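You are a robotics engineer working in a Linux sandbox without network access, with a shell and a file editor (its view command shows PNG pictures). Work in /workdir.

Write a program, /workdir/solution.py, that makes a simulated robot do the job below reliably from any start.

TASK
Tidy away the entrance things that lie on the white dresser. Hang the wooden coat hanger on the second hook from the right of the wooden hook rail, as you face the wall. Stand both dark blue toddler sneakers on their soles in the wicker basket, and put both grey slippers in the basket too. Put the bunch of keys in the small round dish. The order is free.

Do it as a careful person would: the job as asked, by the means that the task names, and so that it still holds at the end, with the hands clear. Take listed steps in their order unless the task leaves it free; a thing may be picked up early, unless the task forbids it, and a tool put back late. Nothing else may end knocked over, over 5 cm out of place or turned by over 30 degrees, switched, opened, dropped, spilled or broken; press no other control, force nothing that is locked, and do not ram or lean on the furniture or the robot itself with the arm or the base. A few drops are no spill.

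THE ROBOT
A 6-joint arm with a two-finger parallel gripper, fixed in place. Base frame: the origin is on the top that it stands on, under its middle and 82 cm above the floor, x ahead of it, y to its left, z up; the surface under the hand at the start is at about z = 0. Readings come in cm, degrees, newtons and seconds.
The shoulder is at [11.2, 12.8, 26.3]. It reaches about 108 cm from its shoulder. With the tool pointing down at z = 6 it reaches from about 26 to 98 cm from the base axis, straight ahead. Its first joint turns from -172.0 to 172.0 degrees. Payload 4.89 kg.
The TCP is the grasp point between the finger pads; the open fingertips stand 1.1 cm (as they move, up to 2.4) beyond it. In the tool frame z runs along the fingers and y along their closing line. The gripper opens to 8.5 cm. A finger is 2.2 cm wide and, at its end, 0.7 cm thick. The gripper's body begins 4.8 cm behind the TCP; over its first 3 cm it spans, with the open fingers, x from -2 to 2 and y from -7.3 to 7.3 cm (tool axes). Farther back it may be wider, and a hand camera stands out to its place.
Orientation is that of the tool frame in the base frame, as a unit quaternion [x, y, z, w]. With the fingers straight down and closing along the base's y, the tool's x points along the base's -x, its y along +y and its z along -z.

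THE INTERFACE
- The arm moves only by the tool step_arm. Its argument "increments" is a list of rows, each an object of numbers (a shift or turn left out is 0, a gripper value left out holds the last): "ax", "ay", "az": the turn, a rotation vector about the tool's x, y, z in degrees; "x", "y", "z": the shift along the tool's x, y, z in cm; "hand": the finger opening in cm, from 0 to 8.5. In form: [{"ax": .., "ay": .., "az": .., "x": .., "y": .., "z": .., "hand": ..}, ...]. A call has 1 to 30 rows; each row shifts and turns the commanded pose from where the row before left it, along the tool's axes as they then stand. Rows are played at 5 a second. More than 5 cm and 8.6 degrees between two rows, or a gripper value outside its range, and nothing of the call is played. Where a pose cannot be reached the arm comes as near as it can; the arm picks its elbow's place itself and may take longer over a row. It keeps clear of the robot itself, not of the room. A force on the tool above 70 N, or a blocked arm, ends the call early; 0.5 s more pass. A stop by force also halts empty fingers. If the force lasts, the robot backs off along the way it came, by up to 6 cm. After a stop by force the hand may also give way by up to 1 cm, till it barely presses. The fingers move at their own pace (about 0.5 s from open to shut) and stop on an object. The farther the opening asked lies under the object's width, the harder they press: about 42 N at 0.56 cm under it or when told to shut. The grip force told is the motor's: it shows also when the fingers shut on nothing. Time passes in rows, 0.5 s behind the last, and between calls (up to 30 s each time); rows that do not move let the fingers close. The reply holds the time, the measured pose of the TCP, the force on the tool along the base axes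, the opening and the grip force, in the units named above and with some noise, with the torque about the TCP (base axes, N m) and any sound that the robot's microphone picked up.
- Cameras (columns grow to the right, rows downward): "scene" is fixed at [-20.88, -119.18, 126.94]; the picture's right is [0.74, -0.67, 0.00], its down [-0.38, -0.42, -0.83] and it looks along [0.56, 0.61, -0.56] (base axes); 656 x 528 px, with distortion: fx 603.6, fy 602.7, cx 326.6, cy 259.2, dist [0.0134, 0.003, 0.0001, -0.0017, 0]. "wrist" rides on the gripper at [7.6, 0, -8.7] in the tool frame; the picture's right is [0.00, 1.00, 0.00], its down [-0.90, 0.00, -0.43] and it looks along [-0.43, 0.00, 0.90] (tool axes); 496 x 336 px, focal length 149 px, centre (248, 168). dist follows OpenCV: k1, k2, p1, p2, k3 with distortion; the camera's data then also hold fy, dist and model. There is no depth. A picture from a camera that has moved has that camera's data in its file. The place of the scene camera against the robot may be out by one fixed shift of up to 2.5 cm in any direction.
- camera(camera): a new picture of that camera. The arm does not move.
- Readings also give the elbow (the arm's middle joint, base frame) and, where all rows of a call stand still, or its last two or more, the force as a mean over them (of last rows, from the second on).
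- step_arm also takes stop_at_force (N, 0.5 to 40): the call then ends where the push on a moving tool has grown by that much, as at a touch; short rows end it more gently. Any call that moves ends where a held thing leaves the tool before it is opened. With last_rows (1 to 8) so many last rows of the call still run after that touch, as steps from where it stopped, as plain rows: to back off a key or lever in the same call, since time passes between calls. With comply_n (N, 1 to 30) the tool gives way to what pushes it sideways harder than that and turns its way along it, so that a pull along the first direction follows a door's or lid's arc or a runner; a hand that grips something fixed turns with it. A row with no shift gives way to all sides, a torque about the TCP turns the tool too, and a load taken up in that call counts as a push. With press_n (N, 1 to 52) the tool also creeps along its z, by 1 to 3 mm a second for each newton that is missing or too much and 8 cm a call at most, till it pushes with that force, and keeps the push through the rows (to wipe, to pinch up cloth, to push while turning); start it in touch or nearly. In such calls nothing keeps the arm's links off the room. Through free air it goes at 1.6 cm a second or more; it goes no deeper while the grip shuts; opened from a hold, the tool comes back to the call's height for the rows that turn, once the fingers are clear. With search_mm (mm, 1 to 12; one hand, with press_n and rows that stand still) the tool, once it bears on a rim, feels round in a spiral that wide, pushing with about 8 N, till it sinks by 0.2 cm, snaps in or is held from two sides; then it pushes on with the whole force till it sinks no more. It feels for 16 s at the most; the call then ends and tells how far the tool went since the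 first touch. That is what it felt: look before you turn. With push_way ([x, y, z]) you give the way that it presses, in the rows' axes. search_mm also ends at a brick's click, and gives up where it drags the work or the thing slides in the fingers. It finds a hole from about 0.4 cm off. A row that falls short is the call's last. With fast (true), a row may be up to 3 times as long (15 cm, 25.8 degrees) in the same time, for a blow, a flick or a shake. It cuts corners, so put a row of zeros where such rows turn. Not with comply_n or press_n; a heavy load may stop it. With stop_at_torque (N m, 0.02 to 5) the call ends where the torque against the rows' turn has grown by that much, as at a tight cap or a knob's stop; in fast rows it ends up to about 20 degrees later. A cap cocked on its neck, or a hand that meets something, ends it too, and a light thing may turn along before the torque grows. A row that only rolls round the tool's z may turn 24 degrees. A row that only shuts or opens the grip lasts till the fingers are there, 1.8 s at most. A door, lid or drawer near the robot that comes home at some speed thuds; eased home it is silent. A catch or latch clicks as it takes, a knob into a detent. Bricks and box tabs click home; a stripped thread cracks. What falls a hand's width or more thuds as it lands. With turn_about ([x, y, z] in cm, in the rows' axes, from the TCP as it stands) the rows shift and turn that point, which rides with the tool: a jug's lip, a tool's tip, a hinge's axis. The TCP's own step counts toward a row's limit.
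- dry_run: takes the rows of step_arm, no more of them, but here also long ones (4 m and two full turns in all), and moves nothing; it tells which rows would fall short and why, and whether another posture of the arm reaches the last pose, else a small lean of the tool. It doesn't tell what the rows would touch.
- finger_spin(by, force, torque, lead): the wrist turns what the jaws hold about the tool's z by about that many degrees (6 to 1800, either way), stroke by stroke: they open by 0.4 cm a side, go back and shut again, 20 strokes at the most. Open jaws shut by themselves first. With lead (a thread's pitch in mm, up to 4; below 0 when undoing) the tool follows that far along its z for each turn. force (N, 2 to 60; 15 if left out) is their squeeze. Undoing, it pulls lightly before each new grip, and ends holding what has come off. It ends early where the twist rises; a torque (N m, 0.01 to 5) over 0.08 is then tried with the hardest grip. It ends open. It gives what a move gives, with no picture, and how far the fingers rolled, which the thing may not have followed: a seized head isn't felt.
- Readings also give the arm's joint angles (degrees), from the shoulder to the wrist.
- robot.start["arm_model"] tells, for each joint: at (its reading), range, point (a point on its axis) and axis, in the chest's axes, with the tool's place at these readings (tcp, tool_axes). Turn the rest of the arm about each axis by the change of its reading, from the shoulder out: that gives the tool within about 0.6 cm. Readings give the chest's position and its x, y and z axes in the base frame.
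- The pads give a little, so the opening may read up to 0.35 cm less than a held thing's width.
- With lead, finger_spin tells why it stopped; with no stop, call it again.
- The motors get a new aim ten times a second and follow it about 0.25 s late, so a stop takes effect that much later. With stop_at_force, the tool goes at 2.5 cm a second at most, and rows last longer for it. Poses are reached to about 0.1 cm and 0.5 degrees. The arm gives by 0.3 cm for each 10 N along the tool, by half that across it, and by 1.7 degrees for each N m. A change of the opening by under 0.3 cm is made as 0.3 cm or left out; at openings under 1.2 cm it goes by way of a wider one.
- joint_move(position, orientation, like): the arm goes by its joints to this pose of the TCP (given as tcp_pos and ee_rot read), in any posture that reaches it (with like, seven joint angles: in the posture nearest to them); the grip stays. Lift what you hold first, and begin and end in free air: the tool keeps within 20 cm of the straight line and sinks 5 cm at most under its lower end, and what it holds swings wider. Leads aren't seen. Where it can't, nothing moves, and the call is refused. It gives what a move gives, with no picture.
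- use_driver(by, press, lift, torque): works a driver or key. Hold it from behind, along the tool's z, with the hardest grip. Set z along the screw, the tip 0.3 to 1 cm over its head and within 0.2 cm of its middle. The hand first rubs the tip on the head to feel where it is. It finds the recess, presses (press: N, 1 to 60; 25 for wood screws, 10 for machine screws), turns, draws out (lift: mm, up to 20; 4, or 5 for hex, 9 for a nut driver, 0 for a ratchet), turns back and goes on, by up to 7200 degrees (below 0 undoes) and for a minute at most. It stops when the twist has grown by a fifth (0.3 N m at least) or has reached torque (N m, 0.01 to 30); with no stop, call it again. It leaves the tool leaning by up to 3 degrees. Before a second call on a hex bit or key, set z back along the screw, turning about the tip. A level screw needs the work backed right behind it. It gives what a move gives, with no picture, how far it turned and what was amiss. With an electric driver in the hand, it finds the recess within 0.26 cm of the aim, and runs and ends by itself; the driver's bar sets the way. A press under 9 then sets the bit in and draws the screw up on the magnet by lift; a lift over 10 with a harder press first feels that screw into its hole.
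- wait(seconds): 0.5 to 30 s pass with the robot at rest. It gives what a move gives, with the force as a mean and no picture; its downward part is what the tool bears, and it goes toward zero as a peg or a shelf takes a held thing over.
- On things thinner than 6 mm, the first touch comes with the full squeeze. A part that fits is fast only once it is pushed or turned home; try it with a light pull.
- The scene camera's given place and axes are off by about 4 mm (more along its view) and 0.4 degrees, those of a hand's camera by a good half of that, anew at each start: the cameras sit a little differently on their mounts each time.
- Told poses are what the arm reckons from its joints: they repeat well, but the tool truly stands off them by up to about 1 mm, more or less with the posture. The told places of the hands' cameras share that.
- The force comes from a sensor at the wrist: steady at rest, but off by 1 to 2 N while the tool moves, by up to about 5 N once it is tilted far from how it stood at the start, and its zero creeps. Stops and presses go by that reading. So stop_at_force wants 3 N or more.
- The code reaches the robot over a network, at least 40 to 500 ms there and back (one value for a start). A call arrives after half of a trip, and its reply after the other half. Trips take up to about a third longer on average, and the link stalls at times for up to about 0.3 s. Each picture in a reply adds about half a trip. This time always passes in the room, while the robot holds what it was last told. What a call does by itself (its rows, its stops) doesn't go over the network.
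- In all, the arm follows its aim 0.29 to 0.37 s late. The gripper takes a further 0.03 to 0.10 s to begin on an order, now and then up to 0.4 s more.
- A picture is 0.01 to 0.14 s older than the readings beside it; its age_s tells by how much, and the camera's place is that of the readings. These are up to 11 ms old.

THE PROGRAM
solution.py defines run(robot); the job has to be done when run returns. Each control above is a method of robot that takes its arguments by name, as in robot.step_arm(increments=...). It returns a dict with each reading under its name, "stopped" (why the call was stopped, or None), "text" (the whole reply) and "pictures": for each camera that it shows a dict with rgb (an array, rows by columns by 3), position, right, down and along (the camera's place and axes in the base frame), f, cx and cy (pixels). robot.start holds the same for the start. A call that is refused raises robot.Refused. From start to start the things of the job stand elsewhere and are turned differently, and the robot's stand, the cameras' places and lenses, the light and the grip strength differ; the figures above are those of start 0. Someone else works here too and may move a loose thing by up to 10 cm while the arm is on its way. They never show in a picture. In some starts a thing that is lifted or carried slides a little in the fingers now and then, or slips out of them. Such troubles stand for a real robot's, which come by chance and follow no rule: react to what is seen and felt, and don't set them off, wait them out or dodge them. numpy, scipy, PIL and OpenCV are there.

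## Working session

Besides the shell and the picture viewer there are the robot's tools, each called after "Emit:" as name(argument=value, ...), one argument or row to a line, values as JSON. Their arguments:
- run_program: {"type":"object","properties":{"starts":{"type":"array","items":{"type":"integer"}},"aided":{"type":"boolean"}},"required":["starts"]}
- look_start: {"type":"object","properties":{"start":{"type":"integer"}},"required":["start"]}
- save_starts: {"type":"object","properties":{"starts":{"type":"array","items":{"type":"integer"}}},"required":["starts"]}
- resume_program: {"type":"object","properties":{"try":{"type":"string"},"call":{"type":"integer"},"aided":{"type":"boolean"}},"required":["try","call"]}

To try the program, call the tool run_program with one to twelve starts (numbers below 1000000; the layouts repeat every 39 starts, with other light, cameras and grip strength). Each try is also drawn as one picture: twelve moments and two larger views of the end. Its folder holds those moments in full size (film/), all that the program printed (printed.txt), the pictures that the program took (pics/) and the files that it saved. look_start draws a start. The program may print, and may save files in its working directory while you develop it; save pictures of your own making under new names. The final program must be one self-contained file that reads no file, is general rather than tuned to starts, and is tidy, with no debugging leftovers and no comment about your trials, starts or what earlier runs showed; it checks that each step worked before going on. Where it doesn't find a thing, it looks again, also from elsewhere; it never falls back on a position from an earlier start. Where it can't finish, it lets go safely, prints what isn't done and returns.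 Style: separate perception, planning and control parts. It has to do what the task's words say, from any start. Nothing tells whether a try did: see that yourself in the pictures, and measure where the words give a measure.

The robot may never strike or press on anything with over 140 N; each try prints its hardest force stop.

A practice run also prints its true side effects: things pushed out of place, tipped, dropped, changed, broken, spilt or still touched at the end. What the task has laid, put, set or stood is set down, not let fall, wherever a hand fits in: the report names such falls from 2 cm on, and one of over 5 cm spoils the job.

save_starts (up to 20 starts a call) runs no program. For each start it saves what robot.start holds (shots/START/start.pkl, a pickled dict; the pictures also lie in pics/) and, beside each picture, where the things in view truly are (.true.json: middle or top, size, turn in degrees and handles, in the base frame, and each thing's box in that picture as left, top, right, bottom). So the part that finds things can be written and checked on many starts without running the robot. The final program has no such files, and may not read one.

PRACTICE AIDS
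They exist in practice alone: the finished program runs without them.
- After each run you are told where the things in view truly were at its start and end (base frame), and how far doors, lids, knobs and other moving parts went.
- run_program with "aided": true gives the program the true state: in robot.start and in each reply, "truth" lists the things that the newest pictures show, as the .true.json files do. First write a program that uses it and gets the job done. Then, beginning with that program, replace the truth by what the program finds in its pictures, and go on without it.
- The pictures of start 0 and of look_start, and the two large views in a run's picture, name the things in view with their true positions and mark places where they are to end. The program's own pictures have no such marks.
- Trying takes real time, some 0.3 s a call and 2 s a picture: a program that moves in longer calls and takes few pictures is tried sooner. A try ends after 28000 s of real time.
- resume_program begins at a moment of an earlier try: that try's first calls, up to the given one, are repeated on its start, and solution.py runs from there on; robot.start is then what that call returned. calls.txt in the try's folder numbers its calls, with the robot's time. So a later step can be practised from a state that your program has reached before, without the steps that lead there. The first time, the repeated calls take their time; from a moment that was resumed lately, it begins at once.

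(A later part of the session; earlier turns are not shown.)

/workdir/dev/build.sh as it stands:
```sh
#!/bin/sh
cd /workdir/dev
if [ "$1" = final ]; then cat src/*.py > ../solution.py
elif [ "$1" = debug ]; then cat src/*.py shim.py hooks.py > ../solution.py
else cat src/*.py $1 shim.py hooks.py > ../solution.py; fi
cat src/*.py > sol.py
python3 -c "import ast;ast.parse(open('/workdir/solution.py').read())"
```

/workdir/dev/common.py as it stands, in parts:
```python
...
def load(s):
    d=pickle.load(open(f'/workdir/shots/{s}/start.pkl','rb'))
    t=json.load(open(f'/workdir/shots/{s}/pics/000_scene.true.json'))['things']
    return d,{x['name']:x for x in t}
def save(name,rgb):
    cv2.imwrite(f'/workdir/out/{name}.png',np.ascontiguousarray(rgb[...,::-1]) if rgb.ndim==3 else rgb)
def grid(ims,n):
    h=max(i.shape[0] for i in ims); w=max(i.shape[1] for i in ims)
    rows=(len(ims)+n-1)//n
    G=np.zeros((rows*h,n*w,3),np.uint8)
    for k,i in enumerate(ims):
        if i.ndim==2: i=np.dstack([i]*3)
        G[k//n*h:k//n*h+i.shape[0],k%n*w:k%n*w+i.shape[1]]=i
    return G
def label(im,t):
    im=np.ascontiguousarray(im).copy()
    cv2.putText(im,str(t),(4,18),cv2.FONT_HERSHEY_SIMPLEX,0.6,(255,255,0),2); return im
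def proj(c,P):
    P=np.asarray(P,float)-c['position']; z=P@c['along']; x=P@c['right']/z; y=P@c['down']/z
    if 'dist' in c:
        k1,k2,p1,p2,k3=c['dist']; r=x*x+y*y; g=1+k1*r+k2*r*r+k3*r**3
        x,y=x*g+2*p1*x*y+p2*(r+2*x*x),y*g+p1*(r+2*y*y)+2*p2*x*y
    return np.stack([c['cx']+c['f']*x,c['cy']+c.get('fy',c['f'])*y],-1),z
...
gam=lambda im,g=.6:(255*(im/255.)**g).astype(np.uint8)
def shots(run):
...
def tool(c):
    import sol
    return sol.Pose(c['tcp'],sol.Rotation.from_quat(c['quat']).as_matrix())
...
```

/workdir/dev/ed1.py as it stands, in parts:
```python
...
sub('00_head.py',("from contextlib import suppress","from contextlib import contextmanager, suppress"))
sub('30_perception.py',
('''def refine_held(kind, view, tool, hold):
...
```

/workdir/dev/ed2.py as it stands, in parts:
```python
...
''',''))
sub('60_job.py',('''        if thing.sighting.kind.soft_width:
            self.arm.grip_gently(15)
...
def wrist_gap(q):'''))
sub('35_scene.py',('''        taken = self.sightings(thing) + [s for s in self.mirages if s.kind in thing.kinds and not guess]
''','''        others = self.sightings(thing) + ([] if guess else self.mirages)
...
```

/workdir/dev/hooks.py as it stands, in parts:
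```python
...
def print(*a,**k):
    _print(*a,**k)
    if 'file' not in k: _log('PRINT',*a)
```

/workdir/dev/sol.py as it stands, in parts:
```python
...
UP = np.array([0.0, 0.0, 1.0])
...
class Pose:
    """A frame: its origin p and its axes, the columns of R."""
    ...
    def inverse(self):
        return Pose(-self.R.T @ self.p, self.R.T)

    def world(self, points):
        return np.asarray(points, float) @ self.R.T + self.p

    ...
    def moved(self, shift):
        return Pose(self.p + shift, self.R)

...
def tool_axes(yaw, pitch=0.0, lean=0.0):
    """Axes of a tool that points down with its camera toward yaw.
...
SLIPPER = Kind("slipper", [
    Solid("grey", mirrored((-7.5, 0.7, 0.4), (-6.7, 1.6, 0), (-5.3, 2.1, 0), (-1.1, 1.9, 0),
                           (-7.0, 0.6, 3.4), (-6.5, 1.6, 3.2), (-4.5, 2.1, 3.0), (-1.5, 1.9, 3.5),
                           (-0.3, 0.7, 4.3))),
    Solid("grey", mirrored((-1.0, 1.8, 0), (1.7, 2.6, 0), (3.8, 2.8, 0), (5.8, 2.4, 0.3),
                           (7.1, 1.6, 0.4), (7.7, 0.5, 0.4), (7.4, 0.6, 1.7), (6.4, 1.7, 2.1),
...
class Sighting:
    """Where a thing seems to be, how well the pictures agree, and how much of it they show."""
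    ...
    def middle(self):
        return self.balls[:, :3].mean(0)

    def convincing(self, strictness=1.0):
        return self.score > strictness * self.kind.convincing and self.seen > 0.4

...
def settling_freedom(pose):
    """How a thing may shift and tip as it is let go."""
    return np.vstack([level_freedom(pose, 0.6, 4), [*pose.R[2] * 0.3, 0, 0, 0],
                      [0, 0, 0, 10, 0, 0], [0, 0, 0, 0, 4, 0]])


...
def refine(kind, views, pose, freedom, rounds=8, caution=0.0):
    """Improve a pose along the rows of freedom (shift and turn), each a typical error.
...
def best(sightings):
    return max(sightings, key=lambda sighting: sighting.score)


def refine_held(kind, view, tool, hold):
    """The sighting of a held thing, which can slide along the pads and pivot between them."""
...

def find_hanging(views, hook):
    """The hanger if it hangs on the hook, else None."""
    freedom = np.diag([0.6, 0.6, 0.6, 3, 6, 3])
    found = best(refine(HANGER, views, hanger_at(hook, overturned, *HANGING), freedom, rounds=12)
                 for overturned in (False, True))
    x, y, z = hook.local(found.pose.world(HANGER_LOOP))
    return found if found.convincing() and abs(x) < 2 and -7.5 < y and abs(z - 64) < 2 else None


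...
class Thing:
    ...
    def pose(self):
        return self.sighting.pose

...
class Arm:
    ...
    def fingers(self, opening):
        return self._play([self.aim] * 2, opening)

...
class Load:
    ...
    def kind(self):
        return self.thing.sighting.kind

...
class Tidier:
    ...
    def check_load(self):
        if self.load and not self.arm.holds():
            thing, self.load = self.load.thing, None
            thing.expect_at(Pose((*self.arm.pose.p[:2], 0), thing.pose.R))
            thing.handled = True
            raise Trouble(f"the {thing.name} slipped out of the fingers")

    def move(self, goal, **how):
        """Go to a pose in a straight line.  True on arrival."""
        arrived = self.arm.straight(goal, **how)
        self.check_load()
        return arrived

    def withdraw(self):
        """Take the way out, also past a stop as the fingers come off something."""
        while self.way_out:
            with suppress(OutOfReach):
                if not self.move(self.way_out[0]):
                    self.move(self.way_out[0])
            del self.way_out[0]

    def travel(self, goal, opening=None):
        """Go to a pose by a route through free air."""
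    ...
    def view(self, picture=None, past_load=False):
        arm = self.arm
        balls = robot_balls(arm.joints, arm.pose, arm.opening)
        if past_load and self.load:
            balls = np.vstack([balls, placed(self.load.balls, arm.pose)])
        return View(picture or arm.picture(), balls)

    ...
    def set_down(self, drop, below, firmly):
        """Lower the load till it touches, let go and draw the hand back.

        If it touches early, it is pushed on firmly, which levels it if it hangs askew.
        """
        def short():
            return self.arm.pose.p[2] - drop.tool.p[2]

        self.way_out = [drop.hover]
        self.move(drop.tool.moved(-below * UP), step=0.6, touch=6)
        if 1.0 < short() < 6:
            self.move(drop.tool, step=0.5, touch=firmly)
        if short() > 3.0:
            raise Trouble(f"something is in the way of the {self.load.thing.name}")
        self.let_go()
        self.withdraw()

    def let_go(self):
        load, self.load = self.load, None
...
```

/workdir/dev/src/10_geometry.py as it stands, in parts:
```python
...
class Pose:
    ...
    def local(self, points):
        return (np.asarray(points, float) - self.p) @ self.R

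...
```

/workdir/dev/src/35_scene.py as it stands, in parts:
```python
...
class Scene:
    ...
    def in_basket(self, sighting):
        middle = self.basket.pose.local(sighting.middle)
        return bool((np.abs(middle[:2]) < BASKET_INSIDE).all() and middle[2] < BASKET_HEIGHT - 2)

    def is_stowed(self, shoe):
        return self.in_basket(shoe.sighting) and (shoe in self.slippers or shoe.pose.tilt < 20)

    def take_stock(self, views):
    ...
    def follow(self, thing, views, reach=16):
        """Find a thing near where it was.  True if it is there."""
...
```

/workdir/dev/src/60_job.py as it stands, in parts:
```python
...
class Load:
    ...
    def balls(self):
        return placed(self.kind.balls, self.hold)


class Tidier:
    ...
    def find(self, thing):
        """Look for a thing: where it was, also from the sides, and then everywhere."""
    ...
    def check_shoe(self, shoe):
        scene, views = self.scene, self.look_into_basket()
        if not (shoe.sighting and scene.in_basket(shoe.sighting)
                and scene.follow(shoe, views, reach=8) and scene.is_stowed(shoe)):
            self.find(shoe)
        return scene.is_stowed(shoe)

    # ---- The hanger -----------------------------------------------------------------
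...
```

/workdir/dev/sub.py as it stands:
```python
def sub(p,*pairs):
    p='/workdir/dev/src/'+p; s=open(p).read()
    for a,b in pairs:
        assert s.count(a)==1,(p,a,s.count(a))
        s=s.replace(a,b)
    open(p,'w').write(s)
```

```bash
cd /workdir/dev; cat > falls.py <<'E'
import sys,re,glob
from common import *
ims=[]
for d in sorted(sum([glob.glob(f'/workdir/runs/{p}*') for p in sys.argv[1:]],[])):
    run=d.split('/')[-1]; S=[c for c in shots(run) if c['cam']=='wrist']
    for l in open(d+'/log.txt'):
        m=re.match(r'\[(\d+)\] PRINT Trouble: the (\w+) slipped',l)
        if not m: continue
        n=int(m.group(1)); before=[c for c in S if c['call']<n]; T0={}
        for c in before: T0.update(c['T'])
        last=before[-1]; names=[k for k in T0 if m.group(2) in k and 'kids sneaker' not in k]
        name=min(names,key=lambda k:np.linalg.norm(np.array(T0[k]['centre'])-last['tcp']))
        C=[c for c in S if c['call']>n and name in c['T'] and ('find' in c['tag'] or 'reach' in c['tag'])]
        if not C: print(run,n,name,'unseen'); continue
        c=C[0]; x=c['T'][name]; print(run,n,c['call'],name,x['centre'],x['yaw'],x.get('tilt'))
        uv,_=proj(c,x['centre']); u,v=np.clip(uv,(60,60),(436,276)).astype(int)
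        ims.append(label(cv2.resize(gam(c['rgb'],.8)[v-60:v+60,u-60:u+60],None,fx=2,fy=2,interpolation=cv2.INTER_CUBIC),'%s %d t%s'%(run[9:],c['call'],x.get('tilt'))))
save('a',grid(ims,8))
E
python3 falls.py 021
```

```text
021_start11 33 38 left kids slipper [53.9, -39.0, 2.3] -153.0 0
021_start11 51 56 left kids slipper [57.5, -37.8, 2.3] -166.0 0
021_start11 87 92 right kids slipper [59.4, -49.3, 2.2] 7.0 0
021_start11 107 112 right kids slipper [62.1, -38.0, 2.2] 24.0 0
021_start11 141 147 left toddler sneaker [58.2, -27.4, 3.6] 123.0 0
021_start11 155 161 left toddler sneaker [59.1, -28.6, 3.6] 115.0 0
021_start11 172 178 left toddler sneaker [59.6, -29.2, 3.6] 105.0 0
021_start11 186 192 right toddler sneaker [26.1, -26.3, 3.6] 23.0 0
021_start11 205 210 right toddler sneaker [36.4, -25.9, 3.6] 34.0 0
021_start11 223 229 right toddler sneaker [35.3, -26.5, 3.6] 32.0 0
021_start12 33 38 left kids slipper [80.2, -29.2, 3.1] -134.0 8
021_start12 78 84 right kids slipper [50.2, -46.3, 2.2] 17.0 0
021_start12 95 101 right kids slipper [49.5, -46.1, 2.2] 26.0 0
021_start12 130 136 left toddler sneaker [51.8, -19.4, 3.6] -166.0 0
021_start12 147 153 left toddler sneaker [52.7, -19.1, 3.6] -179.0 0
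021_start12 184 190 right toddler sneaker [34.0, -30.1, 3.6] -153.0 0
021_start12 201 207 right toddler sneaker [34.8, -29.8, 3.6] -153.0 0
021_start13 33 38 left kids slipper [63.6, -25.8, 7.2] 51.0 55
021_start13 99 105 right kids slipper [68.4, -34.8, 2.2] -13.0 0
021_start13 116 122 right kids slipper [68.0, -33.9, 2.2] -5.0 0
021_start13 152 159 right toddler sneaker [44.0, -13.8, 3.6] -63.0 0
021_start13 171 178 right toddler sneaker [43.8, -12.9, 3.6] -61.0 0
021_start13 210 215 left toddler sneaker [53.1, -26.4, 3.6] -146.0 0
021_start13 226 232 left toddler sneaker [53.1, -26.0, 3.6] -153.0 0
```

View /workdir/out/a.png

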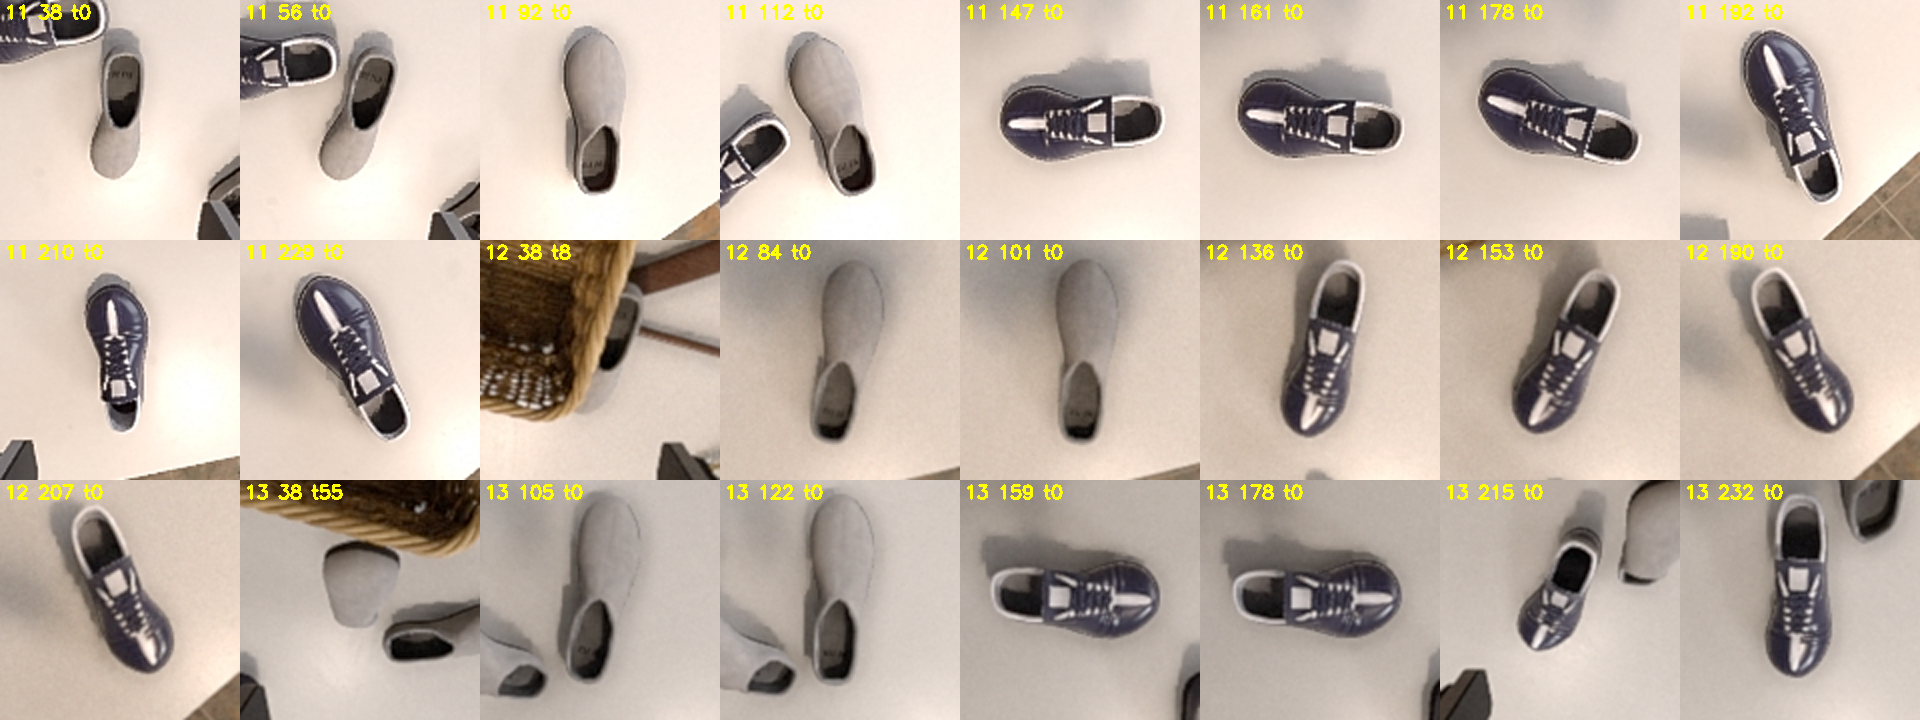

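```bash
cd /workdir/dev; cat > ed3.py <<'E'
from sub import sub
sub('30_perception.py',('''def find_hanging(views, hook):''','''def came_along(left, view, tool, hold):
    """Whether a thing that was let go, and should be where left says, clings to a finger."""
    clinging = best(refine_held(left.kind, view, tool, hold.moved((0, side, 0)))
                    for side in (-0.8, 0.8))
    lying = refine(left.kind, [view], left.pose, 2 * settling_freedom(left.pose), rounds=12)
    return clinging.convincing(0.8) and clinging.score > lying.score


def find_hanging(views, hook):'''))
E
python3 ed3.py; ./build.sh debug; cat > t27.py <<'E'
from sol import *
from common import *
import time
for run,calls in (('019_start6',(14,26,28,39,51)),('020_start6',range(5,140))):
  for c in shots(run):
    if c['cam']!='wrist' or c['call'] not in calls or 'left kids slipper' not in c['T']: continue
    t=tool(c); low=t.moved(-5*UP); x=c['T']['left kids slipper']; z=2.7 if '019' in run else 3.5
    hold=Pose((-1.5,0,-z),np.eye(3)); hold=(Pose((-1.5 if '019' in run else -2,0,z),tool_axes(0))).inverse()
    left=Sighting(SLIPPER,low@hold,1,1); V=view(c); t0=time.time()
    cl=best(refine_held(SLIPPER,V,t,hold.moved((0,s,0))) for s in (-.8,.8)); ly=refine(SLIPPER,[V],left.pose,2*settling_freedom(left.pose),rounds=12)
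    print(run,c['call'],'true z %.1f'%x['centre'][2],'cling %.2f z%.1f'%(cl.score,cl.pose.world((0,0,2.2))[2]),'lying %.2f z%.1f'%(ly.score,ly.pose.world((0,0,2.2))[2]),'%.1fs'%(time.time()-t0))
E
python3 t27.py
```

```text
019_start6 14 true z 2.3 cling 0.38 z4.5 lying 0.56 z2.1 1.4s
019_start6 26 true z 8.2 cling 0.47 z8.5 lying 0.45 z4.6 1.4s
019_start6 28 true z 9.4 cling 0.28 z8.3 lying 0.43 z5.7 1.4s
019_start6 39 true z 2.3 cling 0.34 z5.3 lying 0.54 z1.8 1.3s
019_start6 51 true z 2.3 cling 0.28 z5.2 lying 0.55 z2.1 1.3s
020_start6 11 true z 2.3 cling 0.37 z6.4 lying 0.56 z2.1 1.3s
020_start6 19 true z 2.3 cling 0.39 z6.1 lying 0.52 z2.6 1.3s
020_start6 27 true z 2.3 cling 0.42 z4.3 lying 0.56 z2.1 1.3s
020_start6 35 true z 2.3 cling 0.36 z5.5 lying 0.54 z1.6 1.2s
020_start6 43 true z 2.3 cling 0.17 z9.0 lying 0.56 z3.5 1.3s
020_start6 51 true z 2.3 cling 0.33 z6.8 lying 0.53 z3.2 1.3s
020_start6 59 true z 2.3 cling 0.30 z5.6 lying 0.55 z2.4 1.3s
020_start6 67 true z 2.3 cling 0.24 z7.8 lying 0.54 z2.9 1.3s
020_start6 75 true z 2.3 cling 0.27 z5.8 lying 0.56 z2.3 1.3s
020_start6 83 true z 2.3 cling 0.39 z5.8 lying 0.54 z2.0 1.3s
020_start6 91 true z 2.3 cling 0.37 z6.5 lying 0.56 z2.0 1.4s
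020_start6 99 true z 2.3 cling 0.31 z7.8 lying 0.57 z3.1 1.3s
020_start6 107 true z 2.3 cling 0.37 z7.2 lying 0.56 z2.1 1.3s
020_start6 115 true z 2.3 cling 0.17 z9.1 lying 0.51 z3.5 1.4s
020_start6 123 true z 2.3 cling 0.36 z4.6 lying 0.55 z2.2 1.4s
020_start6 131 true z 2.3 cling 0.33 z5.4 lying 0.55 z1.6 1.3s
020_start6 139 true z 2.3 cling 0.19 z8.5 lying 0.57 z3.3 1.2s
```

```bash
cd /workdir/dev; cat > ed4.py <<'E'
from sub import sub
sub('30_perception.py',('''def came_along(left, view, tool, hold):
    """Whether a thing that was let go, and should be where left says, clings to a finger."""
    clinging = best(refine_held(left.kind, view, tool, hold.moved((0, side, 0)))
                    for side in (-0.8, 0.8))
    lying = refine(left.kind, [view], left.pose, 2 * settling_freedom(left.pose), rounds=12)
    return clinging.convincing(0.8) and clinging.score > lying.score
''','''def came_along(left, view, rise):
    """Whether a thing that was let go has followed the hand as that rose."""
    freedom = 2 * settling_freedom(left.pose)
    now = best(refine(left.kind, [view], left.pose.moved(share * rise * UP), freedom, rounds=12)
               for share in (0, 0.5, 1, 1.2))
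    return now.convincing(0.8) and now.middle[2] - left.middle[2] > 0.5 * rise
'''))
sub('60_job.py',('''        self.let_go()
        self.withdraw()

    def let_go(self):''','''        load = self.load
        self.let_go()
        if load.kind.soft_width:
            self.shake_off(load)
        self.withdraw()

    def shake_off(self, load, rise=4.5):
        """A soft thing may cling to a pad; a new grip that opens slowly frees it."""
        low = self.arm.aim
        if len(self.way_out) > 1:                                # the hand leaves sideways
            return
        for _ in range(3):
            self.move(low.moved(rise * UP))
            if not came_along(load.thing.sighting, self.view(), rise):
                return
            self.move(low.moved(-0.5 * UP), step=0.6, touch=6)
            for opening in (1.0, 3.2, 3.6, 4.0, 4.4, load.free_opening):
                self.arm.fingers(opening)

    def let_go(self):'''))
E
python3 ed4.py; ./build.sh debug; cat > t27.py <<'E'
from sol import *
from common import *
import sol
for run,calls in (('019_start6',(14,26,28,39,51)),('020_start6',range(5,400))):
  o=[]
  for c in shots(run):
    if c['cam']!='wrist' or c['call'] not in calls or 'left kids slipper' not in c['T']: continue
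    t=tool(c); low=t.moved(-5*UP); x=c['T']['left kids slipper']; z=2.7 if '019' in run else 3.5
    hold=(Pose((-1.5 if '019' in run else -2,0,z),tool_axes(0))).inverse()
    left=Sighting(SLIPPER,low@hold,1,1); V=view(c)
    now=best(refine(SLIPPER,[V],left.pose.moved(s*5*UP),2*settling_freedom(left.pose),rounds=12) for s in (0,.5,1,1.2))
    o.append('%.1f:%.1f/%.2f'%(x['centre'][2],now.middle[2]-left.middle[2],now.score))
  print(run,' '.join(o))
E
python3 t27.py
```

```text
019_start6 2.3:-1.1/0.56 8.2:5.1/0.56 9.4:6.5/0.55 2.3:-1.4/0.54 2.3:-1.0/0.55
020_start6 2.3:-0.5/0.56 2.3:-1.1/0.52 2.3:-0.2/0.56 2.3:-1.2/0.54 2.3:-1.9/0.56 2.3:-1.5/0.53 2.3:-0.3/0.55 2.3:-2.4/0.54 2.3:-0.2/0.56 2.3:-0.6/0.54 2.3:-0.8/0.56 2.3:-2.1/0.57 2.3:-1.0/0.56 2.3:-2.2/0.51 2.3:-0.3/0.55 2.3:-1.7/0.55 2.3:-2.3/0.57 2.3:-1.8/0.54 2.3:-1.0/0.56 2.3:-1.3/0.54 2.3:-0.4/0.55 2.3:-0.9/0.51 2.3:-1.4/0.55 2.3:-2.5/0.48 2.3:-0.8/0.55 2.3:-0.7/0.57 2.3:-1.7/0.55 2.3:-0.3/0.55 2.3:-1.4/0.52 2.3:-0.4/0.56 2.3:-1.6/0.54 2.3:-0.6/0.56 2.3:-0.9/0.54 2.3:-0.9/0.56 2.3:-0.9/0.54 2.3:-1.5/0.55 2.3:-1.3/0.55 2.3:-2.0/0.57 2.3:-0.7/0.54 2.3:-0.9/0.56 2.3:-1.0/0.55 2.3:-1.7/0.57 2.3:-1.3/0.55 2.3:-0.8/0.56 2.3:-1.3/0.54 2.3:-1.2/0.56 2.3:-1.2/0.55 2.3:-1.2/0.57
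```

```bash
cd /workdir/dev; cat > ed5.py <<'E'
from sub import sub
sub('35_scene.py',('''        return self.in_basket(shoe.sighting) and (shoe in self.slippers or shoe.pose.tilt < 20)
''','''        """Sneakers have to stand on their soles, and slippers must leave them room for that."""
        if not self.in_basket(shoe.sighting):
            return False
        if shoe in self.sneakers:
            return shoe.pose.tilt < 20
        aside = np.abs(self.basket.pose.local(shoe.sighting.balls[:, :3])[:, 0]).min() > 6.5
        return aside or all(sneaker.done for sneaker in self.sneakers)
'''))
sub('60_job.py',('''            self.find(shoe)
        return scene.is_stowed(shoe)
''','''            for other in scene.shoes:        # they may have been pushed about
                if other is not shoe and other.sighting and scene.in_basket(other.sighting):
                    scene.follow(other, views, reach=8)
            self.find(shoe)
        return scene.is_stowed(shoe)
'''))
E
python3 ed5.py; ./build.sh debug
```

```text
(no output)
```

Emit:
run_program(
  starts=[5,6,8,9,10,14,15,16,17,18,19,20],
  aided=true,
)

```text
start 5: the program ran to its end; ended at 502 s after 227 calls; force stops 0; side effects: keys was dropped, not set down; bunch of keys was let fall 11 cm into its place; picture: runs/022_start5/film.png
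truly, at the start (base frame, cm): wooden hanger middle [98.1, -26.4, 0.7], turned -45.0 degrees; fourth hook rail hook top [83.7, 0.3, 66.8], turned -45.0 degrees; right toddler sneaker middle [29.7, -26.7, 3.6], turned -14.0 degrees; basket top [68.6, -4.9, 0.8], turned -45.0 degrees; left toddler sneaker middle [53.2, -21.4, 3.6], turned -167.0 degrees; left kids slipper middle [80.2, -32.9, 2.3], turned -42.0 degrees; right kids slipper middle [54.5, -53.0, 2.2], turned 106.0 degrees; bunch of keys middle [64.6, -37.4, 0.3], turned 115.0 degrees; key dish top [81.7, -67.2, 0.8], turned -127.0 degrees
truly, at the end (base frame, cm): wooden hanger middle [84.4, 0.9, 55.3], turned -46.0 degrees; fourth hook rail hook top [83.7, 0.3, 66.8], turned -45.0 degrees; right toddler sneaker middle [65.7, -2.4, 4.4], turned 47.0 degrees; basket top [68.6, -4.9, 0.8], turned -45.0 degrees; left toddler sneaker middle [71.9, -7.2, 4.4], turned -132.0 degrees; left kids slipper middle [60.4, 2.9, 3.1], turned 39.0 degrees; right kids slipper middle [77.5, -14.0, 3.0], turned 52.0 degrees; bunch of keys middle [82.4, -68.8, 1.6], turned -140.0 degrees; key dish top [81.8, -67.2, 0.8], turned -127.0 degrees; hat basket middle [68.6, -4.9, 6.5], turned -45.0 degrees; folding umbrella middle [36.3, 5.5, 2.6], turned 45.0 degrees; wallet middle [60.4, 20.9, 0.9], turned -35.0 degrees
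truly, parts that move: key cabinet door turns from 0 (shut) to 105 (open) degrees: 0 at the start, 0 to 0 on the way, 0 at the end; top right hall dresser drawer slides from 0 (shut) to 633 (open) mm: 0 at the start, 0 to 0 on the way, 0 at the end; middle right hall dresser drawer slides from 0 (shut) to 633 (open) mm: 0 at the start, 0 to 0 on the way, 0 at the end
Trouble: the slipper slipped out of the fingers.
Trouble: the slipper slipped out of the fingers.
Trouble: the hanger slipped out of the fingers.
Trouble: the hanger slipped out of the fingers.
Trouble: the keys slipped out of the fingers.
Everything is tidied away.

start 6: the program ran to its end; ended at 1072 s after 440 calls; force stops 0; side effects: none; picture: runs/022_start6/film.png
truly, at the start (base frame, cm): wooden hanger middle [95.1, 47.4, 0.7], turned -3.0 degrees; fourth hook rail hook top [54.0, 54.4, 66.8], turned 0.0 degrees; right toddler sneaker middle [42.2, -4.0, 3.6], turned -54.0 degrees; basket top [47.0, 40.0, 0.8], turned 0.0 degrees; left toddler sneaker middle [51.8, 13.9, 3.6], turned -108.0 degrees; left kids slipper middle [69.6, 17.8, 2.3], turned -137.0 degrees; right kids slipper middle [73.6, 0.6, 2.2], turned -109.0 degrees; bunch of keys middle [83.4, 22.2, 0.3], turned 36.0 degrees; key dish top [99.9, 0.2, 0.8], turned -50.0 degrees
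truly, at the end (base frame, cm): wooden hanger middle [50.4, 44.9, 13.7], turned -108.0 degrees; fourth hook rail hook top [54.0, 54.4, 66.8], turned 0.0 degrees; right toddler sneaker middle [43.8, 38.9, 4.4], turned -94.0 degrees; basket top [47.0, 40.0, 0.8], turned 0.0 degrees; left toddler sneaker middle [50.5, 40.2, 4.4], turned -90.0 degrees; left kids slipper middle [35.5, 40.2, 3.1], turned -91.0 degrees; right kids slipper middle [58.4, 40.3, 3.0], turned -85.0 degrees; bunch of keys middle [100.4, -0.7, 1.4], turned -62.0 degrees; key dish top [100.2, -0.7, 0.8], turned -49.0 degrees; hat basket middle [47.0, 40.0, 6.5], turned 0.0 degrees; folding umbrella middle [16.8, 24.5, 2.6], turned 90.0 degrees; wallet middle [23.0, 52.5, 0.9], turned 10.0 degrees
truly, parts that move: key cabinet door turns from 0 (shut) to 105 (open) degrees: 0 at the start, 0 to 0 on the way, 0 at the end; top right hall dresser drawer slides from 0 (shut) to 633 (open) mm: 0 at the start, 0 to 0 on the way, 0 at the end
Trouble: the fingers did not get round the slipper.
Trouble: no way to take the hanger.
Trouble: no way to take the hanger.
Trouble: no way to take the hanger.
Trouble: no way to take the hanger.
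Trouble: no way to take the hanger.
Trouble: no way to take the hanger.
Trouble: no way to take the hanger.
Trouble: no way to take the hanger.
Trouble: no way to take the hanger.
Trouble: no way to take the hanger.
Trouble: no way to take the hanger.
Not done: hanger.

start 8: the program ran to its end; ended at 455 s after 203 calls; force stops 0; side effects: bunch of keys was let fall 3 cm into its place; picture: runs/022_start8/film.png
truly, at the start (base frame, cm): wooden hanger middle [98.1, 50.6, 0.7], turned 0.0 degrees; fourth hook rail hook top [69.0, 59.4, 66.8], turned 0.0 degrees; right toddler sneaker middle [39.8, 1.2, 3.6], turned -27.0 degrees; basket top [62.0, 45.0, 0.8], turned 0.0 degrees; left toddler sneaker middle [47.9, 20.3, 3.6], turned -121.0 degrees; left kids slipper middle [69.1, 2.8, 2.3], turned -106.0 degrees; right kids slipper middle [84.8, 5.7, 2.2], turned 6.0 degrees; bunch of keys middle [96.5, 32.5, 0.3], turned 135.0 degrees; key dish top [110.6, 4.0, 0.8], turned 115.0 degrees
truly, at the end (base frame, cm): wooden hanger middle [69.1, 60.4, 55.3], turned 1.0 degrees; fourth hook rail hook top [69.0, 59.4, 66.8], turned 0.0 degrees; right toddler sneaker middle [58.6, 44.4, 4.4], turned -88.0 degrees; basket top [62.0, 45.0, 0.8], turned 0.0 degrees; left toddler sneaker middle [65.8, 44.5, 4.4], turned -90.0 degrees; left kids slipper middle [50.7, 45.1, 3.1], turned -91.0 degrees; right kids slipper middle [72.8, 45.6, 3.0], turned 92.0 degrees; bunch of keys middle [111.4, 3.8, 1.4], turned -92.0 degrees; key dish top [110.6, 4.0, 0.8], turned 115.0 degrees; hat basket middle [62.0, 45.0, 6.5], turned 0.0 degrees; folding umbrella middle [31.8, 29.5, 2.6], turned 90.0 degrees; wallet middle [38.0, 57.5, 0.9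], turned 10.0 degrees
truly, parts that move: key cabinet door turns from 0 (shut) to 105 (open) degrees: 0 at the start, 0 to 0 on the way, 0 at the end; top right hall dresser drawer slides from 0 (shut) to 633 (open) mm: 0 at the start, 0 to 0 on the way, 0 at the end; middle right hall dresser drawer slides from 0 (shut) to 633 (open) mm: 0 at the start, 0 to 0 on the way, 0 at the end
Trouble: the keys slipped out of the fingers.
Trouble: the keys slipped out of the fingers.
Everything is tidied away.

start 9: the program ran to its end; ended at 380 s after 175 calls; force stops 0; side effects: none; picture: runs/022_start9/film.png
truly, at the start (base frame, cm): wooden hanger middle [105.4, -30.3, 0.7], turned -43.0 degrees; fourth hook rail hook top [87.3, -3.3, 66.8], turned -45.0 degrees; right toddler sneaker middle [42.3, -15.5, 3.6], turned 55.0 degrees; basket top [72.1, -8.5, 0.8], turned -45.0 degrees; left toddler sneaker middle [56.5, -23.3, 3.6], turned 41.0 degrees; left kids slipper middle [61.5, -31.9, 2.3], turned 45.0 degrees; right kids slipper middle [65.8, -40.7, 2.2], turned -116.0 degrees; bunch of keys middle [82.2, -66.1, 0.3], turned -154.0 degrees; key dish top [62.9, -63.8, 0.8], turned -56.0 degrees
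truly, at the end (base frame, cm): wooden hanger middle [88.0, -2.6, 55.3], turned -41.0 degrees; fourth hook rail hook top [87.3, -3.3, 66.8], turned -45.0 degrees; right toddler sneaker middle [74.5, -11.1, 4.4], turned 46.0 degrees; basket top [72.1, -8.5, 0.8], turned -45.0 degrees; left toddler sneaker middle [69.4, -5.9, 4.4], turned 42.0 degrees; left kids slipper middle [63.6, -0.7, 3.1], turned 46.0 degrees; right kids slipper middle [79.8, -16.9, 3.0], turned -127.0 degrees; bunch of keys middle [63.1, -64.1, 1.4], turned -151.0 degrees; key dish top [62.9, -63.8, 0.8], turned -56.0 degrees; hat basket middle [72.1, -8.5, 6.5], turned -45.0 degrees; folding umbrella middle [39.8, 1.9, 2.6], turned 45.0 degrees; wallet middle [64.0, 17.3, 0.9], turned -35.0 degrees
truly, parts that move: key cabinet door turns from 0 (shut) to 105 (open) degrees: 0 at the start, 0 to 0 on the way, 0 at the end; top right hall dresser drawer slides from 0 (shut) to 633 (open) mm: 0 at the start, 0 to 0 on the way, 0 at the end; middle right hall dresser drawer slides from 0 (shut) to 633 (open) mm: 0 at the start, 0 to 0 on the way, 0 at the end
Everything is tidied away.

start 10: the program ran to its end; ended at 1074 s after 410 calls; force stops 0; side effects: none; picture: runs/022_start10/film.png
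truly, at the start (base frame, cm): wooden hanger middle [105.2, -33.5, 0.7], turned -45.0 degrees; fourth hook rail hook top [90.8, -6.8, 66.8], turned -45.0 degrees; right toddler sneaker middle [54.0, -19.1, 3.6], turned 161.0 degrees; basket top [75.7, -12.0, 0.8], turned -45.0 degrees; left toddler sneaker middle [37.2, -30.1, 3.6], turned 153.0 degrees; left kids slipper middle [49.0, -45.9, 2.3], turned 9.0 degrees; right kids slipper middle [83.9, -44.0, 2.2], turned 156.0 degrees; bunch of keys middle [75.6, -62.3, 0.3], turned -95.0 degrees; key dish top [63.8, -70.7, 0.8], turned 154.0 degrees
truly, at the end (base frame, cm): wooden hanger middle [80.8, -1.0, 14.9], turned -117.0 degrees; fourth hook rail hook top [90.8, -6.8, 66.8], turned -45.0 degrees; right toddler sneaker middle [73.4, -10.5, 4.4], turned -142.0 degrees; basket top [75.7, -11.9, 0.8], turned -45.0 degrees; left toddler sneaker middle [78.4, -14.0, 4.4], turned -136.0 degrees; left kids slipper middle [83.2, -20.0, 3.1], turned 41.0 degrees; right kids slipper middle [67.6, -2.8, 3.1], turned -136.0 degrees; bunch of keys middle [63.8, -70.8, 1.4], turned -103.0 degrees; key dish top [63.8, -70.7, 0.8], turned 154.0 degrees; hat basket middle [75.7, -11.9, 6.5], turned -45.0 degrees; folding umbrella middle [43.3, -1.6, 2.6], turned 45.0 degrees; wallet middle [67.5, 13.8, 0.9], turned -35.0 degrees
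truly, parts that move: top right hall dresser drawer slides from 0 (shut) to 633 (open) mm: 0 at the start, 0 to 0 on the way, 0 at the end; middle right hall dresser drawer slides from 0 (shut) to 633 (open) mm: 0 at the start, 0 to 0 on the way, 0 at the end
Trouble: no way to take the hanger.
Trouble: no way to take the hanger.
Trouble: no way to take the hanger.
Trouble: no way to take the hanger.
Trouble: no way to take the hanger.
Trouble: no way to take the hanger.
Trouble: no way to take the hanger.
Trouble: no way to take the hanger.
Trouble: no way to take the hanger.
Trouble: no way to take the hanger.
Trouble: no way to take the hanger.
Not done: hanger.

start 14: the program ran to its end; ended at 371 s after 188 calls; force stops 0; side effects: none; picture: runs/022_start14/film.png
truly, at the start (base frame, cm): wooden hanger middle [98.1, -26.4, 0.7], turned -45.0 degrees; fourth hook rail hook top [83.7, 0.3, 66.8], turned -45.0 degrees; right toddler sneaker middle [36.9, -13.1, 3.6], turned -4.0 degrees; basket top [68.6, -4.9, 0.8], turned -45.0 degrees; left toddler sneaker middle [57.6, -29.1, 3.6], turned -4.0 degrees; left kids slipper middle [33.8, -33.7, 2.3], turned 75.0 degrees; right kids slipper middle [79.7, -42.5, 2.2], turned -78.0 degrees; bunch of keys middle [58.9, -51.2, 0.3], turned -158.0 degrees; key dish top [73.5, -72.7, 0.8], turned -149.0 degrees
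truly, at the end (base frame, cm): wooden hanger middle [84.6, 1.1, 55.3], turned -44.0 degrees; fourth hook rail hook top [83.7, 0.3, 66.8], turned -45.0 degrees; right toddler sneaker middle [65.8, -2.1, 4.4], turned 45.0 degrees; basket top [68.6, -4.9, 0.8], turned -45.0 degrees; left toddler sneaker middle [71.8, -7.8, 4.4], turned 46.0 degrees; left kids slipper middle [60.5, 3.1, 3.1], turned 45.0 degrees; right kids slipper middle [76.9, -13.0, 3.0], turned -131.0 degrees; bunch of keys middle [73.7, -72.9, 1.5], turned -156.0 degrees; key dish top [73.5, -72.7, 0.8], turned -149.0 degrees; hat basket middle [68.6, -4.9, 6.5], turned -45.0 degrees; folding umbrella middle [36.3, 5.5, 2.6], turned 45.0 degrees; wallet middle [60.4, 20.9, 0.9], turned -35.0 degrees
truly, parts that move: key cabinet door turns from 0 (shut) to 105 (open) degrees: 0 at the start, 0 to 0 on the way, 0 at the end; top right hall dresser drawer slides from 0 (shut) to 633 (open) mm: 0 at the start, 0 to 0 on the way, 0 at the end; middle right hall dresser drawer slides from 0 (shut) to 633 (open) mm: 0 at the start, 0 to 0 on the way, 0 at the end
Trouble: the hanger slipped out of the fingers.
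Everything is tidied away.

start 15: the program ran to its end; ended at 326 s after 161 calls; force stops 0; side effects: none; picture: runs/022_start15/film.png
truly, at the start (base frame, cm): wooden hanger middle [105.2, -33.5, 0.7], turned -45.0 degrees; fourth hook rail hook top [90.8, -6.8, 66.8], turned -45.0 degrees; right toddler sneaker middle [55.1, -20.7, 3.6], turned 142.0 degrees; basket top [75.7, -12.0, 0.8], turned -45.0 degrees; left toddler sneaker middle [44.4, -35.2, 3.6], turned 48.0 degrees; left kids slipper middle [61.1, -38.0, 2.3], turned 30.0 degrees; right kids slipper middle [66.5, -57.5, 2.2], turned 74.0 degrees; bunch of keys middle [76.2, -39.4, 0.3], turned 32.0 degrees; key dish top [82.9, -70.8, 0.8], turned 107.0 degrees
truly, at the end (base frame, cm): wooden hanger middle [91.5, -6.1, 55.3], turned -46.0 degrees; fourth hook rail hook top [90.8, -6.8, 66.8], turned -45.0 degrees; right toddler sneaker middle [78.2, -14.2, 4.4], turned 46.0 degrees; basket top [75.7, -12.0, 0.8], turned -45.0 degrees; left toddler sneaker middle [73.3, -9.8, 4.4], turned 45.0 degrees; left kids slipper middle [66.8, -4.6, 3.1], turned 50.0 degrees; right kids slipper middle [83.0, -20.0, 3.0], turned 50.0 degrees; bunch of keys middle [83.1, -71.0, 1.4], turned 46.0 degrees; key dish top [82.9, -70.8, 0.8], turned 107.0 degrees; hat basket middle [75.7, -12.0, 6.5], turned -45.0 degrees; folding umbrella middle [43.3, -1.6, 2.6], turned 45.0 degrees; wallet middle [67.5, 13.8, 0.9], turned -35.0 degrees
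truly, parts that move: top right hall dresser drawer slides from 0 (shut) to 633 (open) mm: 0 at the start, 0 to 0 on the way, 0 at the end; middle right hall dresser drawer slides from 0 (shut) to 633 (open) mm: 0 at the start, 0 to 0 on the way, 0 at the end
Everything is tidied away.

start 16: the program ran to its end; ended at 2538 s after 1075 calls; force stops 0; side effects: none; picture: runs/022_start16/film.png
truly, at the start (base frame, cm): wooden hanger middle [105.2, -33.5, 0.7], turned -45.0 degrees; fourth hook rail hook top [90.8, -6.8, 66.8], turned -45.0 degrees; right toddler sneaker middle [45.3, -15.0, 3.6], turned 40.0 degrees; basket top [75.7, -12.0, 0.8], turned -45.0 degrees; left toddler sneaker middle [38.5, -33.9, 3.6], turned 90.0 degrees; left kids slipper middle [66.2, -30.6, 2.3], turned 121.0 degrees; right kids slipper middle [84.2, -50.3, 2.2], turned -114.0 degrees; bunch of keys middle [76.7, -66.9, 0.3], turned 91.0 degrees; key dish top [63.4, -55.9, 0.8], turned 129.0 degrees
truly, at the end (base frame, cm): wooden hanger middle [77.0, -14.4, 11.3], turned -63.0 degrees; fourth hook rail hook top [90.8, -6.8, 66.8], turned -45.0 degrees; right toddler sneaker middle [75.7, -17.3, 4.4], turned 35.0 degrees; basket top [74.3, -14.6, 0.8], turned -54.0 degrees; left toddler sneaker middle [72.1, -11.7, 4.4], turned 37.0 degrees; left kids slipper middle [80.6, -23.6, 3.1], turned 33.0 degrees; right kids slipper middle [67.6, -4.5, 3.0], turned 42.0 degrees; bunch of keys middle [63.2, -55.9, 1.4], turned 83.0 degrees; key dish top [63.4, -55.9, 0.8], turned 129.0 degrees; hat basket middle [74.3, -14.6, 6.5], turned -54.0 degrees; folding umbrella middle [43.3, -1.6, 2.6], turned 45.0 degrees; mitten middle [35.1, 4.4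, 0.9], its own corners (two of the hem, then the upper outer ends) [[32.7, -5.8, 1.0], [25.1, 8.5, 1.0], [42.0, 15.5, 0.9], [47.4, 10.1, 1.0]], the middle of its top edge [42.7, 14.8, 1.5], 100% lying open
truly, parts that move: key cabinet door turns from 0 (shut) to 105 (open) degrees: 0 at the start, 0 to 0 on the way, 0 at the end
Trouble: the hanger slipped out of the fingers.
Trouble: no way to take the hanger.
Trouble: no way to take the hanger.
Trouble: the sneaker was not found.
Trouble: no way to take the slipper.
Trouble: no way to take the slipper.
Trouble: no way to take the slipper.
Trouble: the fingers did not get round the slipper.
Trouble: the fingers did not get round the slipper.
Trouble: the slipper did not stay in place.
Trouble: the sneaker was not found.
Trouble: no way to take the hanger.
Trouble: no way to take the hanger.
Trouble: no way to take the hanger.
Trouble: the sneaker was not found.
Trouble: the slipper was not found.
Trouble: no way to take the slipper.
Trouble: no way to take the slipper.
Trouble: the fingers did not get round the slipper.
Trouble: the sneaker was not found.
Trouble: the hanger did not stay in place.
Trouble: the hanger did not stay in place.
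Trouble: the hanger did not stay in place.
Trouble: the sneaker was not found.
Trouble: the sneaker was not found.
Trouble: the slipper was not found.
Trouble: the slipper was not found.
Trouble: no way to take the slipper.
Trouble: the slipper was not found.
Trouble: the sneaker did not stay in place.
Trouble: no way to take the sneaker.
Trouble: the sneaker was not found.
Trouble: no way to take the hanger.
Trouble: the hanger did not stay in place.
Trouble: the hanger did not stay in place.
Trouble: the sneaker was not found.
Trouble: the slipper was not found.
Trouble: the slipper was not found.
Not done: hanger, sneaker, slipper, slipper.

start 17: the program ran to its end; ended at 267 s after 123 calls; force stops 0; side effects: spare hanger is still touched; picture: runs/022_start17/film.png
truly, at the start (base frame, cm): wooden hanger middle [97.5, 52.6, 0.7], turned 6.0 degrees; fourth hook rail hook top [64.0, 59.4, 66.8], turned 0.0 degrees; right toddler sneaker middle [37.0, 2.3, 3.6], turned 69.0 degrees; basket top [57.0, 45.0, 0.8], turned 0.0 degrees; left toddler sneaker middle [54.9, 4.5, 3.6], turned 87.0 degrees; left kids slipper middle [77.5, 24.7, 2.3], turned 16.0 degrees; right kids slipper middle [74.3, 3.3, 2.2], turned 101.0 degrees; bunch of keys middle [111.0, 9.8, 0.3], turned -50.0 degrees; key dish top [100.3, -5.4, 0.8], turned 87.0 degrees
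truly, at the end (base frame, cm): wooden hanger middle [62.8, 44.5, 62.5], turned -7.0 degrees; fourth hook rail hook top [64.0, 59.4, 66.8], turned 0.0 degrees; right toddler sneaker middle [60.7, 44.8, 4.4], turned 92.0 degrees; left toddler sneaker middle [53.7, 44.6, 4.4], turned 87.0 degrees; left kids slipper middle [45.7, 44.8, 3.1], turned 89.0 degrees; right kids slipper middle [67.5, 46.4, 3.0], turned 92.0 degrees; bunch of keys middle [111.0, 9.8, 0.3], turned -50.0 degrees; key dish top [100.3, -5.4, 0.8], turned 87.0 degrees
truly, parts that move: key cabinet door turns from 0 (shut) to 105 (open) degrees: 0 at the start, 0 to 0 on the way, 0 at the end; top right hall dresser drawer slides from 0 (shut) to 633 (open) mm: 0 at the start, 0 to 0 on the way, 0 at the end
Trouble: the hanger's loop met the hook too early.
Not done: hanger, keys.

start 18: the program ran to its end; ended at 402 s after 186 calls; force stops 0; side effects: none; picture: runs/022_start18/film.png
truly, at the start (base frame, cm): wooden hanger middle [98.1, 50.6, 0.7], turned 0.0 degrees; fourth hook rail hook top [69.0, 59.4, 66.8], turned 0.0 degrees; right toddler sneaker middle [38.9, 0.8, 3.6], turned 121.0 degrees; basket top [62.0, 45.0, 0.8], turned 0.0 degrees; left toddler sneaker middle [56.6, 9.2, 3.6], turned -89.0 degrees; left kids slipper middle [74.1, 27.6, 2.3], turned 179.0 degrees; right kids slipper middle [85.0, 8.7, 2.2], turned -118.0 degrees; bunch of keys middle [92.3, 34.0, 0.3], turned -4.0 degrees; key dish top [110.7, 2.4, 0.8], turned 73.0 degrees
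truly, at the end (base frame, cm): wooden hanger middle [69.1, 60.3, 55.3], turned -10.0 degrees; fourth hook rail hook top [69.0, 59.4, 66.8], turned 0.0 degrees; right toddler sneaker middle [57.4, 44.9, 4.4], turned 94.0 degrees; basket top [62.0, 45.0, 0.8], turned 0.0 degrees; left toddler sneaker middle [65.1, 43.7, 4.4], turned -82.0 degrees; left kids slipper middle [72.6, 44.8, 3.1], turned 96.0 degrees; right kids slipper middle [50.3, 44.4, 3.0], turned -87.0 degrees; bunch of keys middle [110.8, 2.3, 1.4], turned -114.0 degrees; key dish top [110.4, 2.2, 0.8], turned 70.0 degrees; hat basket middle [62.0, 45.0, 6.5], turned 0.0 degrees; folding umbrella middle [31.8, 29.5, 2.6], turned 90.0 degrees; wallet middle [38.0, 57.5, 0.9], turned 10.0 degrees
truly, parts that move: key cabinet door turns from 0 (shut) to 105 (open) degrees: 0 at the start, 0 to 0 on the way, 0 at the end; top right hall dresser drawer slides from 0 (shut) to 633 (open) mm: 0 at the start, 0 to 0 on the way, 0 at the end; middle right hall dresser drawer slides from 0 (shut) to 633 (open) mm: 0 at the start, 0 to 0 on the way, 0 at the end
Trouble: the fingers did not get round the slipper.
Everything is tidied away.

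start 19: the program ran to its end; ended at 464 s after 207 calls; force stops 0; side effects: none; picture: runs/022_start19/film.png
truly, at the start (base frame, cm): wooden hanger middle [26.5, 98.1, 0.7], turned 45.0 degrees; fourth hook rail hook top [-0.3, 83.7, 66.8], turned 45.0 degrees; right toddler sneaker middle [23.0, 29.1, 3.6], turned 140.0 degrees; basket top [5.0, 68.6, 0.8], turned 45.0 degrees; left toddler sneaker middle [21.1, 50.5, 3.6], turned -19.0 degrees; left kids slipper middle [42.3, 47.9, 2.3], turned -29.0 degrees; right kids slipper middle [34.6, 67.0, 2.2], turned -41.0 degrees; bunch of keys middle [67.7, 82.1, 0.3], turned 119.0 degrees; key dish top [62.0, 57.1, 0.8], turned 74.0 degrees
truly, at the end (base frame, cm): wooden hanger middle [-0.9, 84.4, 55.3], turned 44.0 degrees; fourth hook rail hook top [-0.3, 83.7, 66.8], turned 45.0 degrees; right toddler sneaker middle [2.4, 65.3, 4.4], turned 134.0 degrees; basket top [5.0, 68.6, 0.8], turned 45.0 degrees; left toddler sneaker middle [8.0, 71.0, 4.4], turned -45.0 degrees; left kids slipper middle [-3.8, 60.3, 3.1], turned -46.0 degrees; right kids slipper middle [12.3, 77.0, 3.0], turned -41.0 degrees; bunch of keys middle [61.7, 56.9, 1.5], turned 112.0 degrees; key dish top [62.0, 57.1, 0.8], turned 74.0 degrees; hat basket middle [5.0, 68.6, 6.5], turned 45.0 degrees; folding umbrella middle [-5.4, 36.3, 2.6], turned 135.0 degrees; wallet middle [-20.8, 60.5, 0.9], turned 55.0 degrees
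truly, parts that move: key cabinet door turns from 0 (shut) to 105 (open) degrees: 0 at the start, 0 to 0 on the way, 0 at the end; top right hall dresser drawer slides from 0 (shut) to 633 (open) mm: 0 at the start, 0 to 0 on the way, 0 at the end
Trouble: the slipper slipped out of the fingers.
Trouble: the sneaker slipped out of the fingers.
Everything is tidied away.

start 20: the program ran to its end; ended at 349 s after 173 calls; force stops 0; side effects: none; picture: runs/022_start20/film.png
truly, at the start (base frame, cm): wooden hanger middle [105.2, -33.5, 0.7], turned -45.0 degrees; fourth hook rail hook top [90.8, -6.8, 66.8], turned -45.0 degrees; right toddler sneaker middle [26.2, -19.8, 3.6], turned 77.0 degrees; basket top [75.7, -12.0, 0.8], turned -45.0 degrees; left toddler sneaker middle [37.1, -31.4, 3.6], turned -171.0 degrees; left kids slipper middle [54.2, -33.8, 2.3], turned 37.0 degrees; right kids slipper middle [73.1, -41.5, 2.2], turned 73.0 degrees; bunch of keys middle [92.4, -45.8, 0.3], turned -18.0 degrees; key dish top [68.8, -63.0, 0.8], turned -157.0 degrees
truly, at the end (base frame, cm): wooden hanger middle [91.5, -6.1, 55.3], turned -40.0 degrees; fourth hook rail hook top [90.8, -6.8, 66.8], turned -45.0 degrees; right toddler sneaker middle [73.1, -9.3, 4.4], turned 46.0 degrees; basket top [75.7, -12.0, 0.8], turned -45.0 degrees; left toddler sneaker middle [78.0, -14.6, 4.4], turned -137.0 degrees; left kids slipper middle [67.6, -4.2, 3.1], turned 46.0 degrees; right kids slipper middle [83.0, -20.2, 3.0], turned 47.0 degrees; bunch of keys middle [68.9, -62.9, 1.4], turned -18.0 degrees; key dish top [68.9, -63.0, 0.8], turned -158.0 degrees; hat basket middle [75.7, -12.0, 6.5], turned -45.0 degrees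; folding umbrella middle [43.3, -1.6, 2.6], turned 45.0 degrees; wallet middle [67.5, 13.8, 0.9], turned -35.0 degrees
truly, parts that move: key cabinet door turns from 0 (shut) to 105 (open) degrees: 0 at the start, 0 to 0 on the way, 0 at the end; top right hall dresser drawer slides from 0 (shut) to 633 (open) mm: 0 at the start, 0 to 0 on the way, 0 at the end; middle right hall dresser drawer slides from 0 (shut) to 633 (open) mm: 0 at the start, 0 to 0 on the way, 0 at the end
Everything is tidied away.
```

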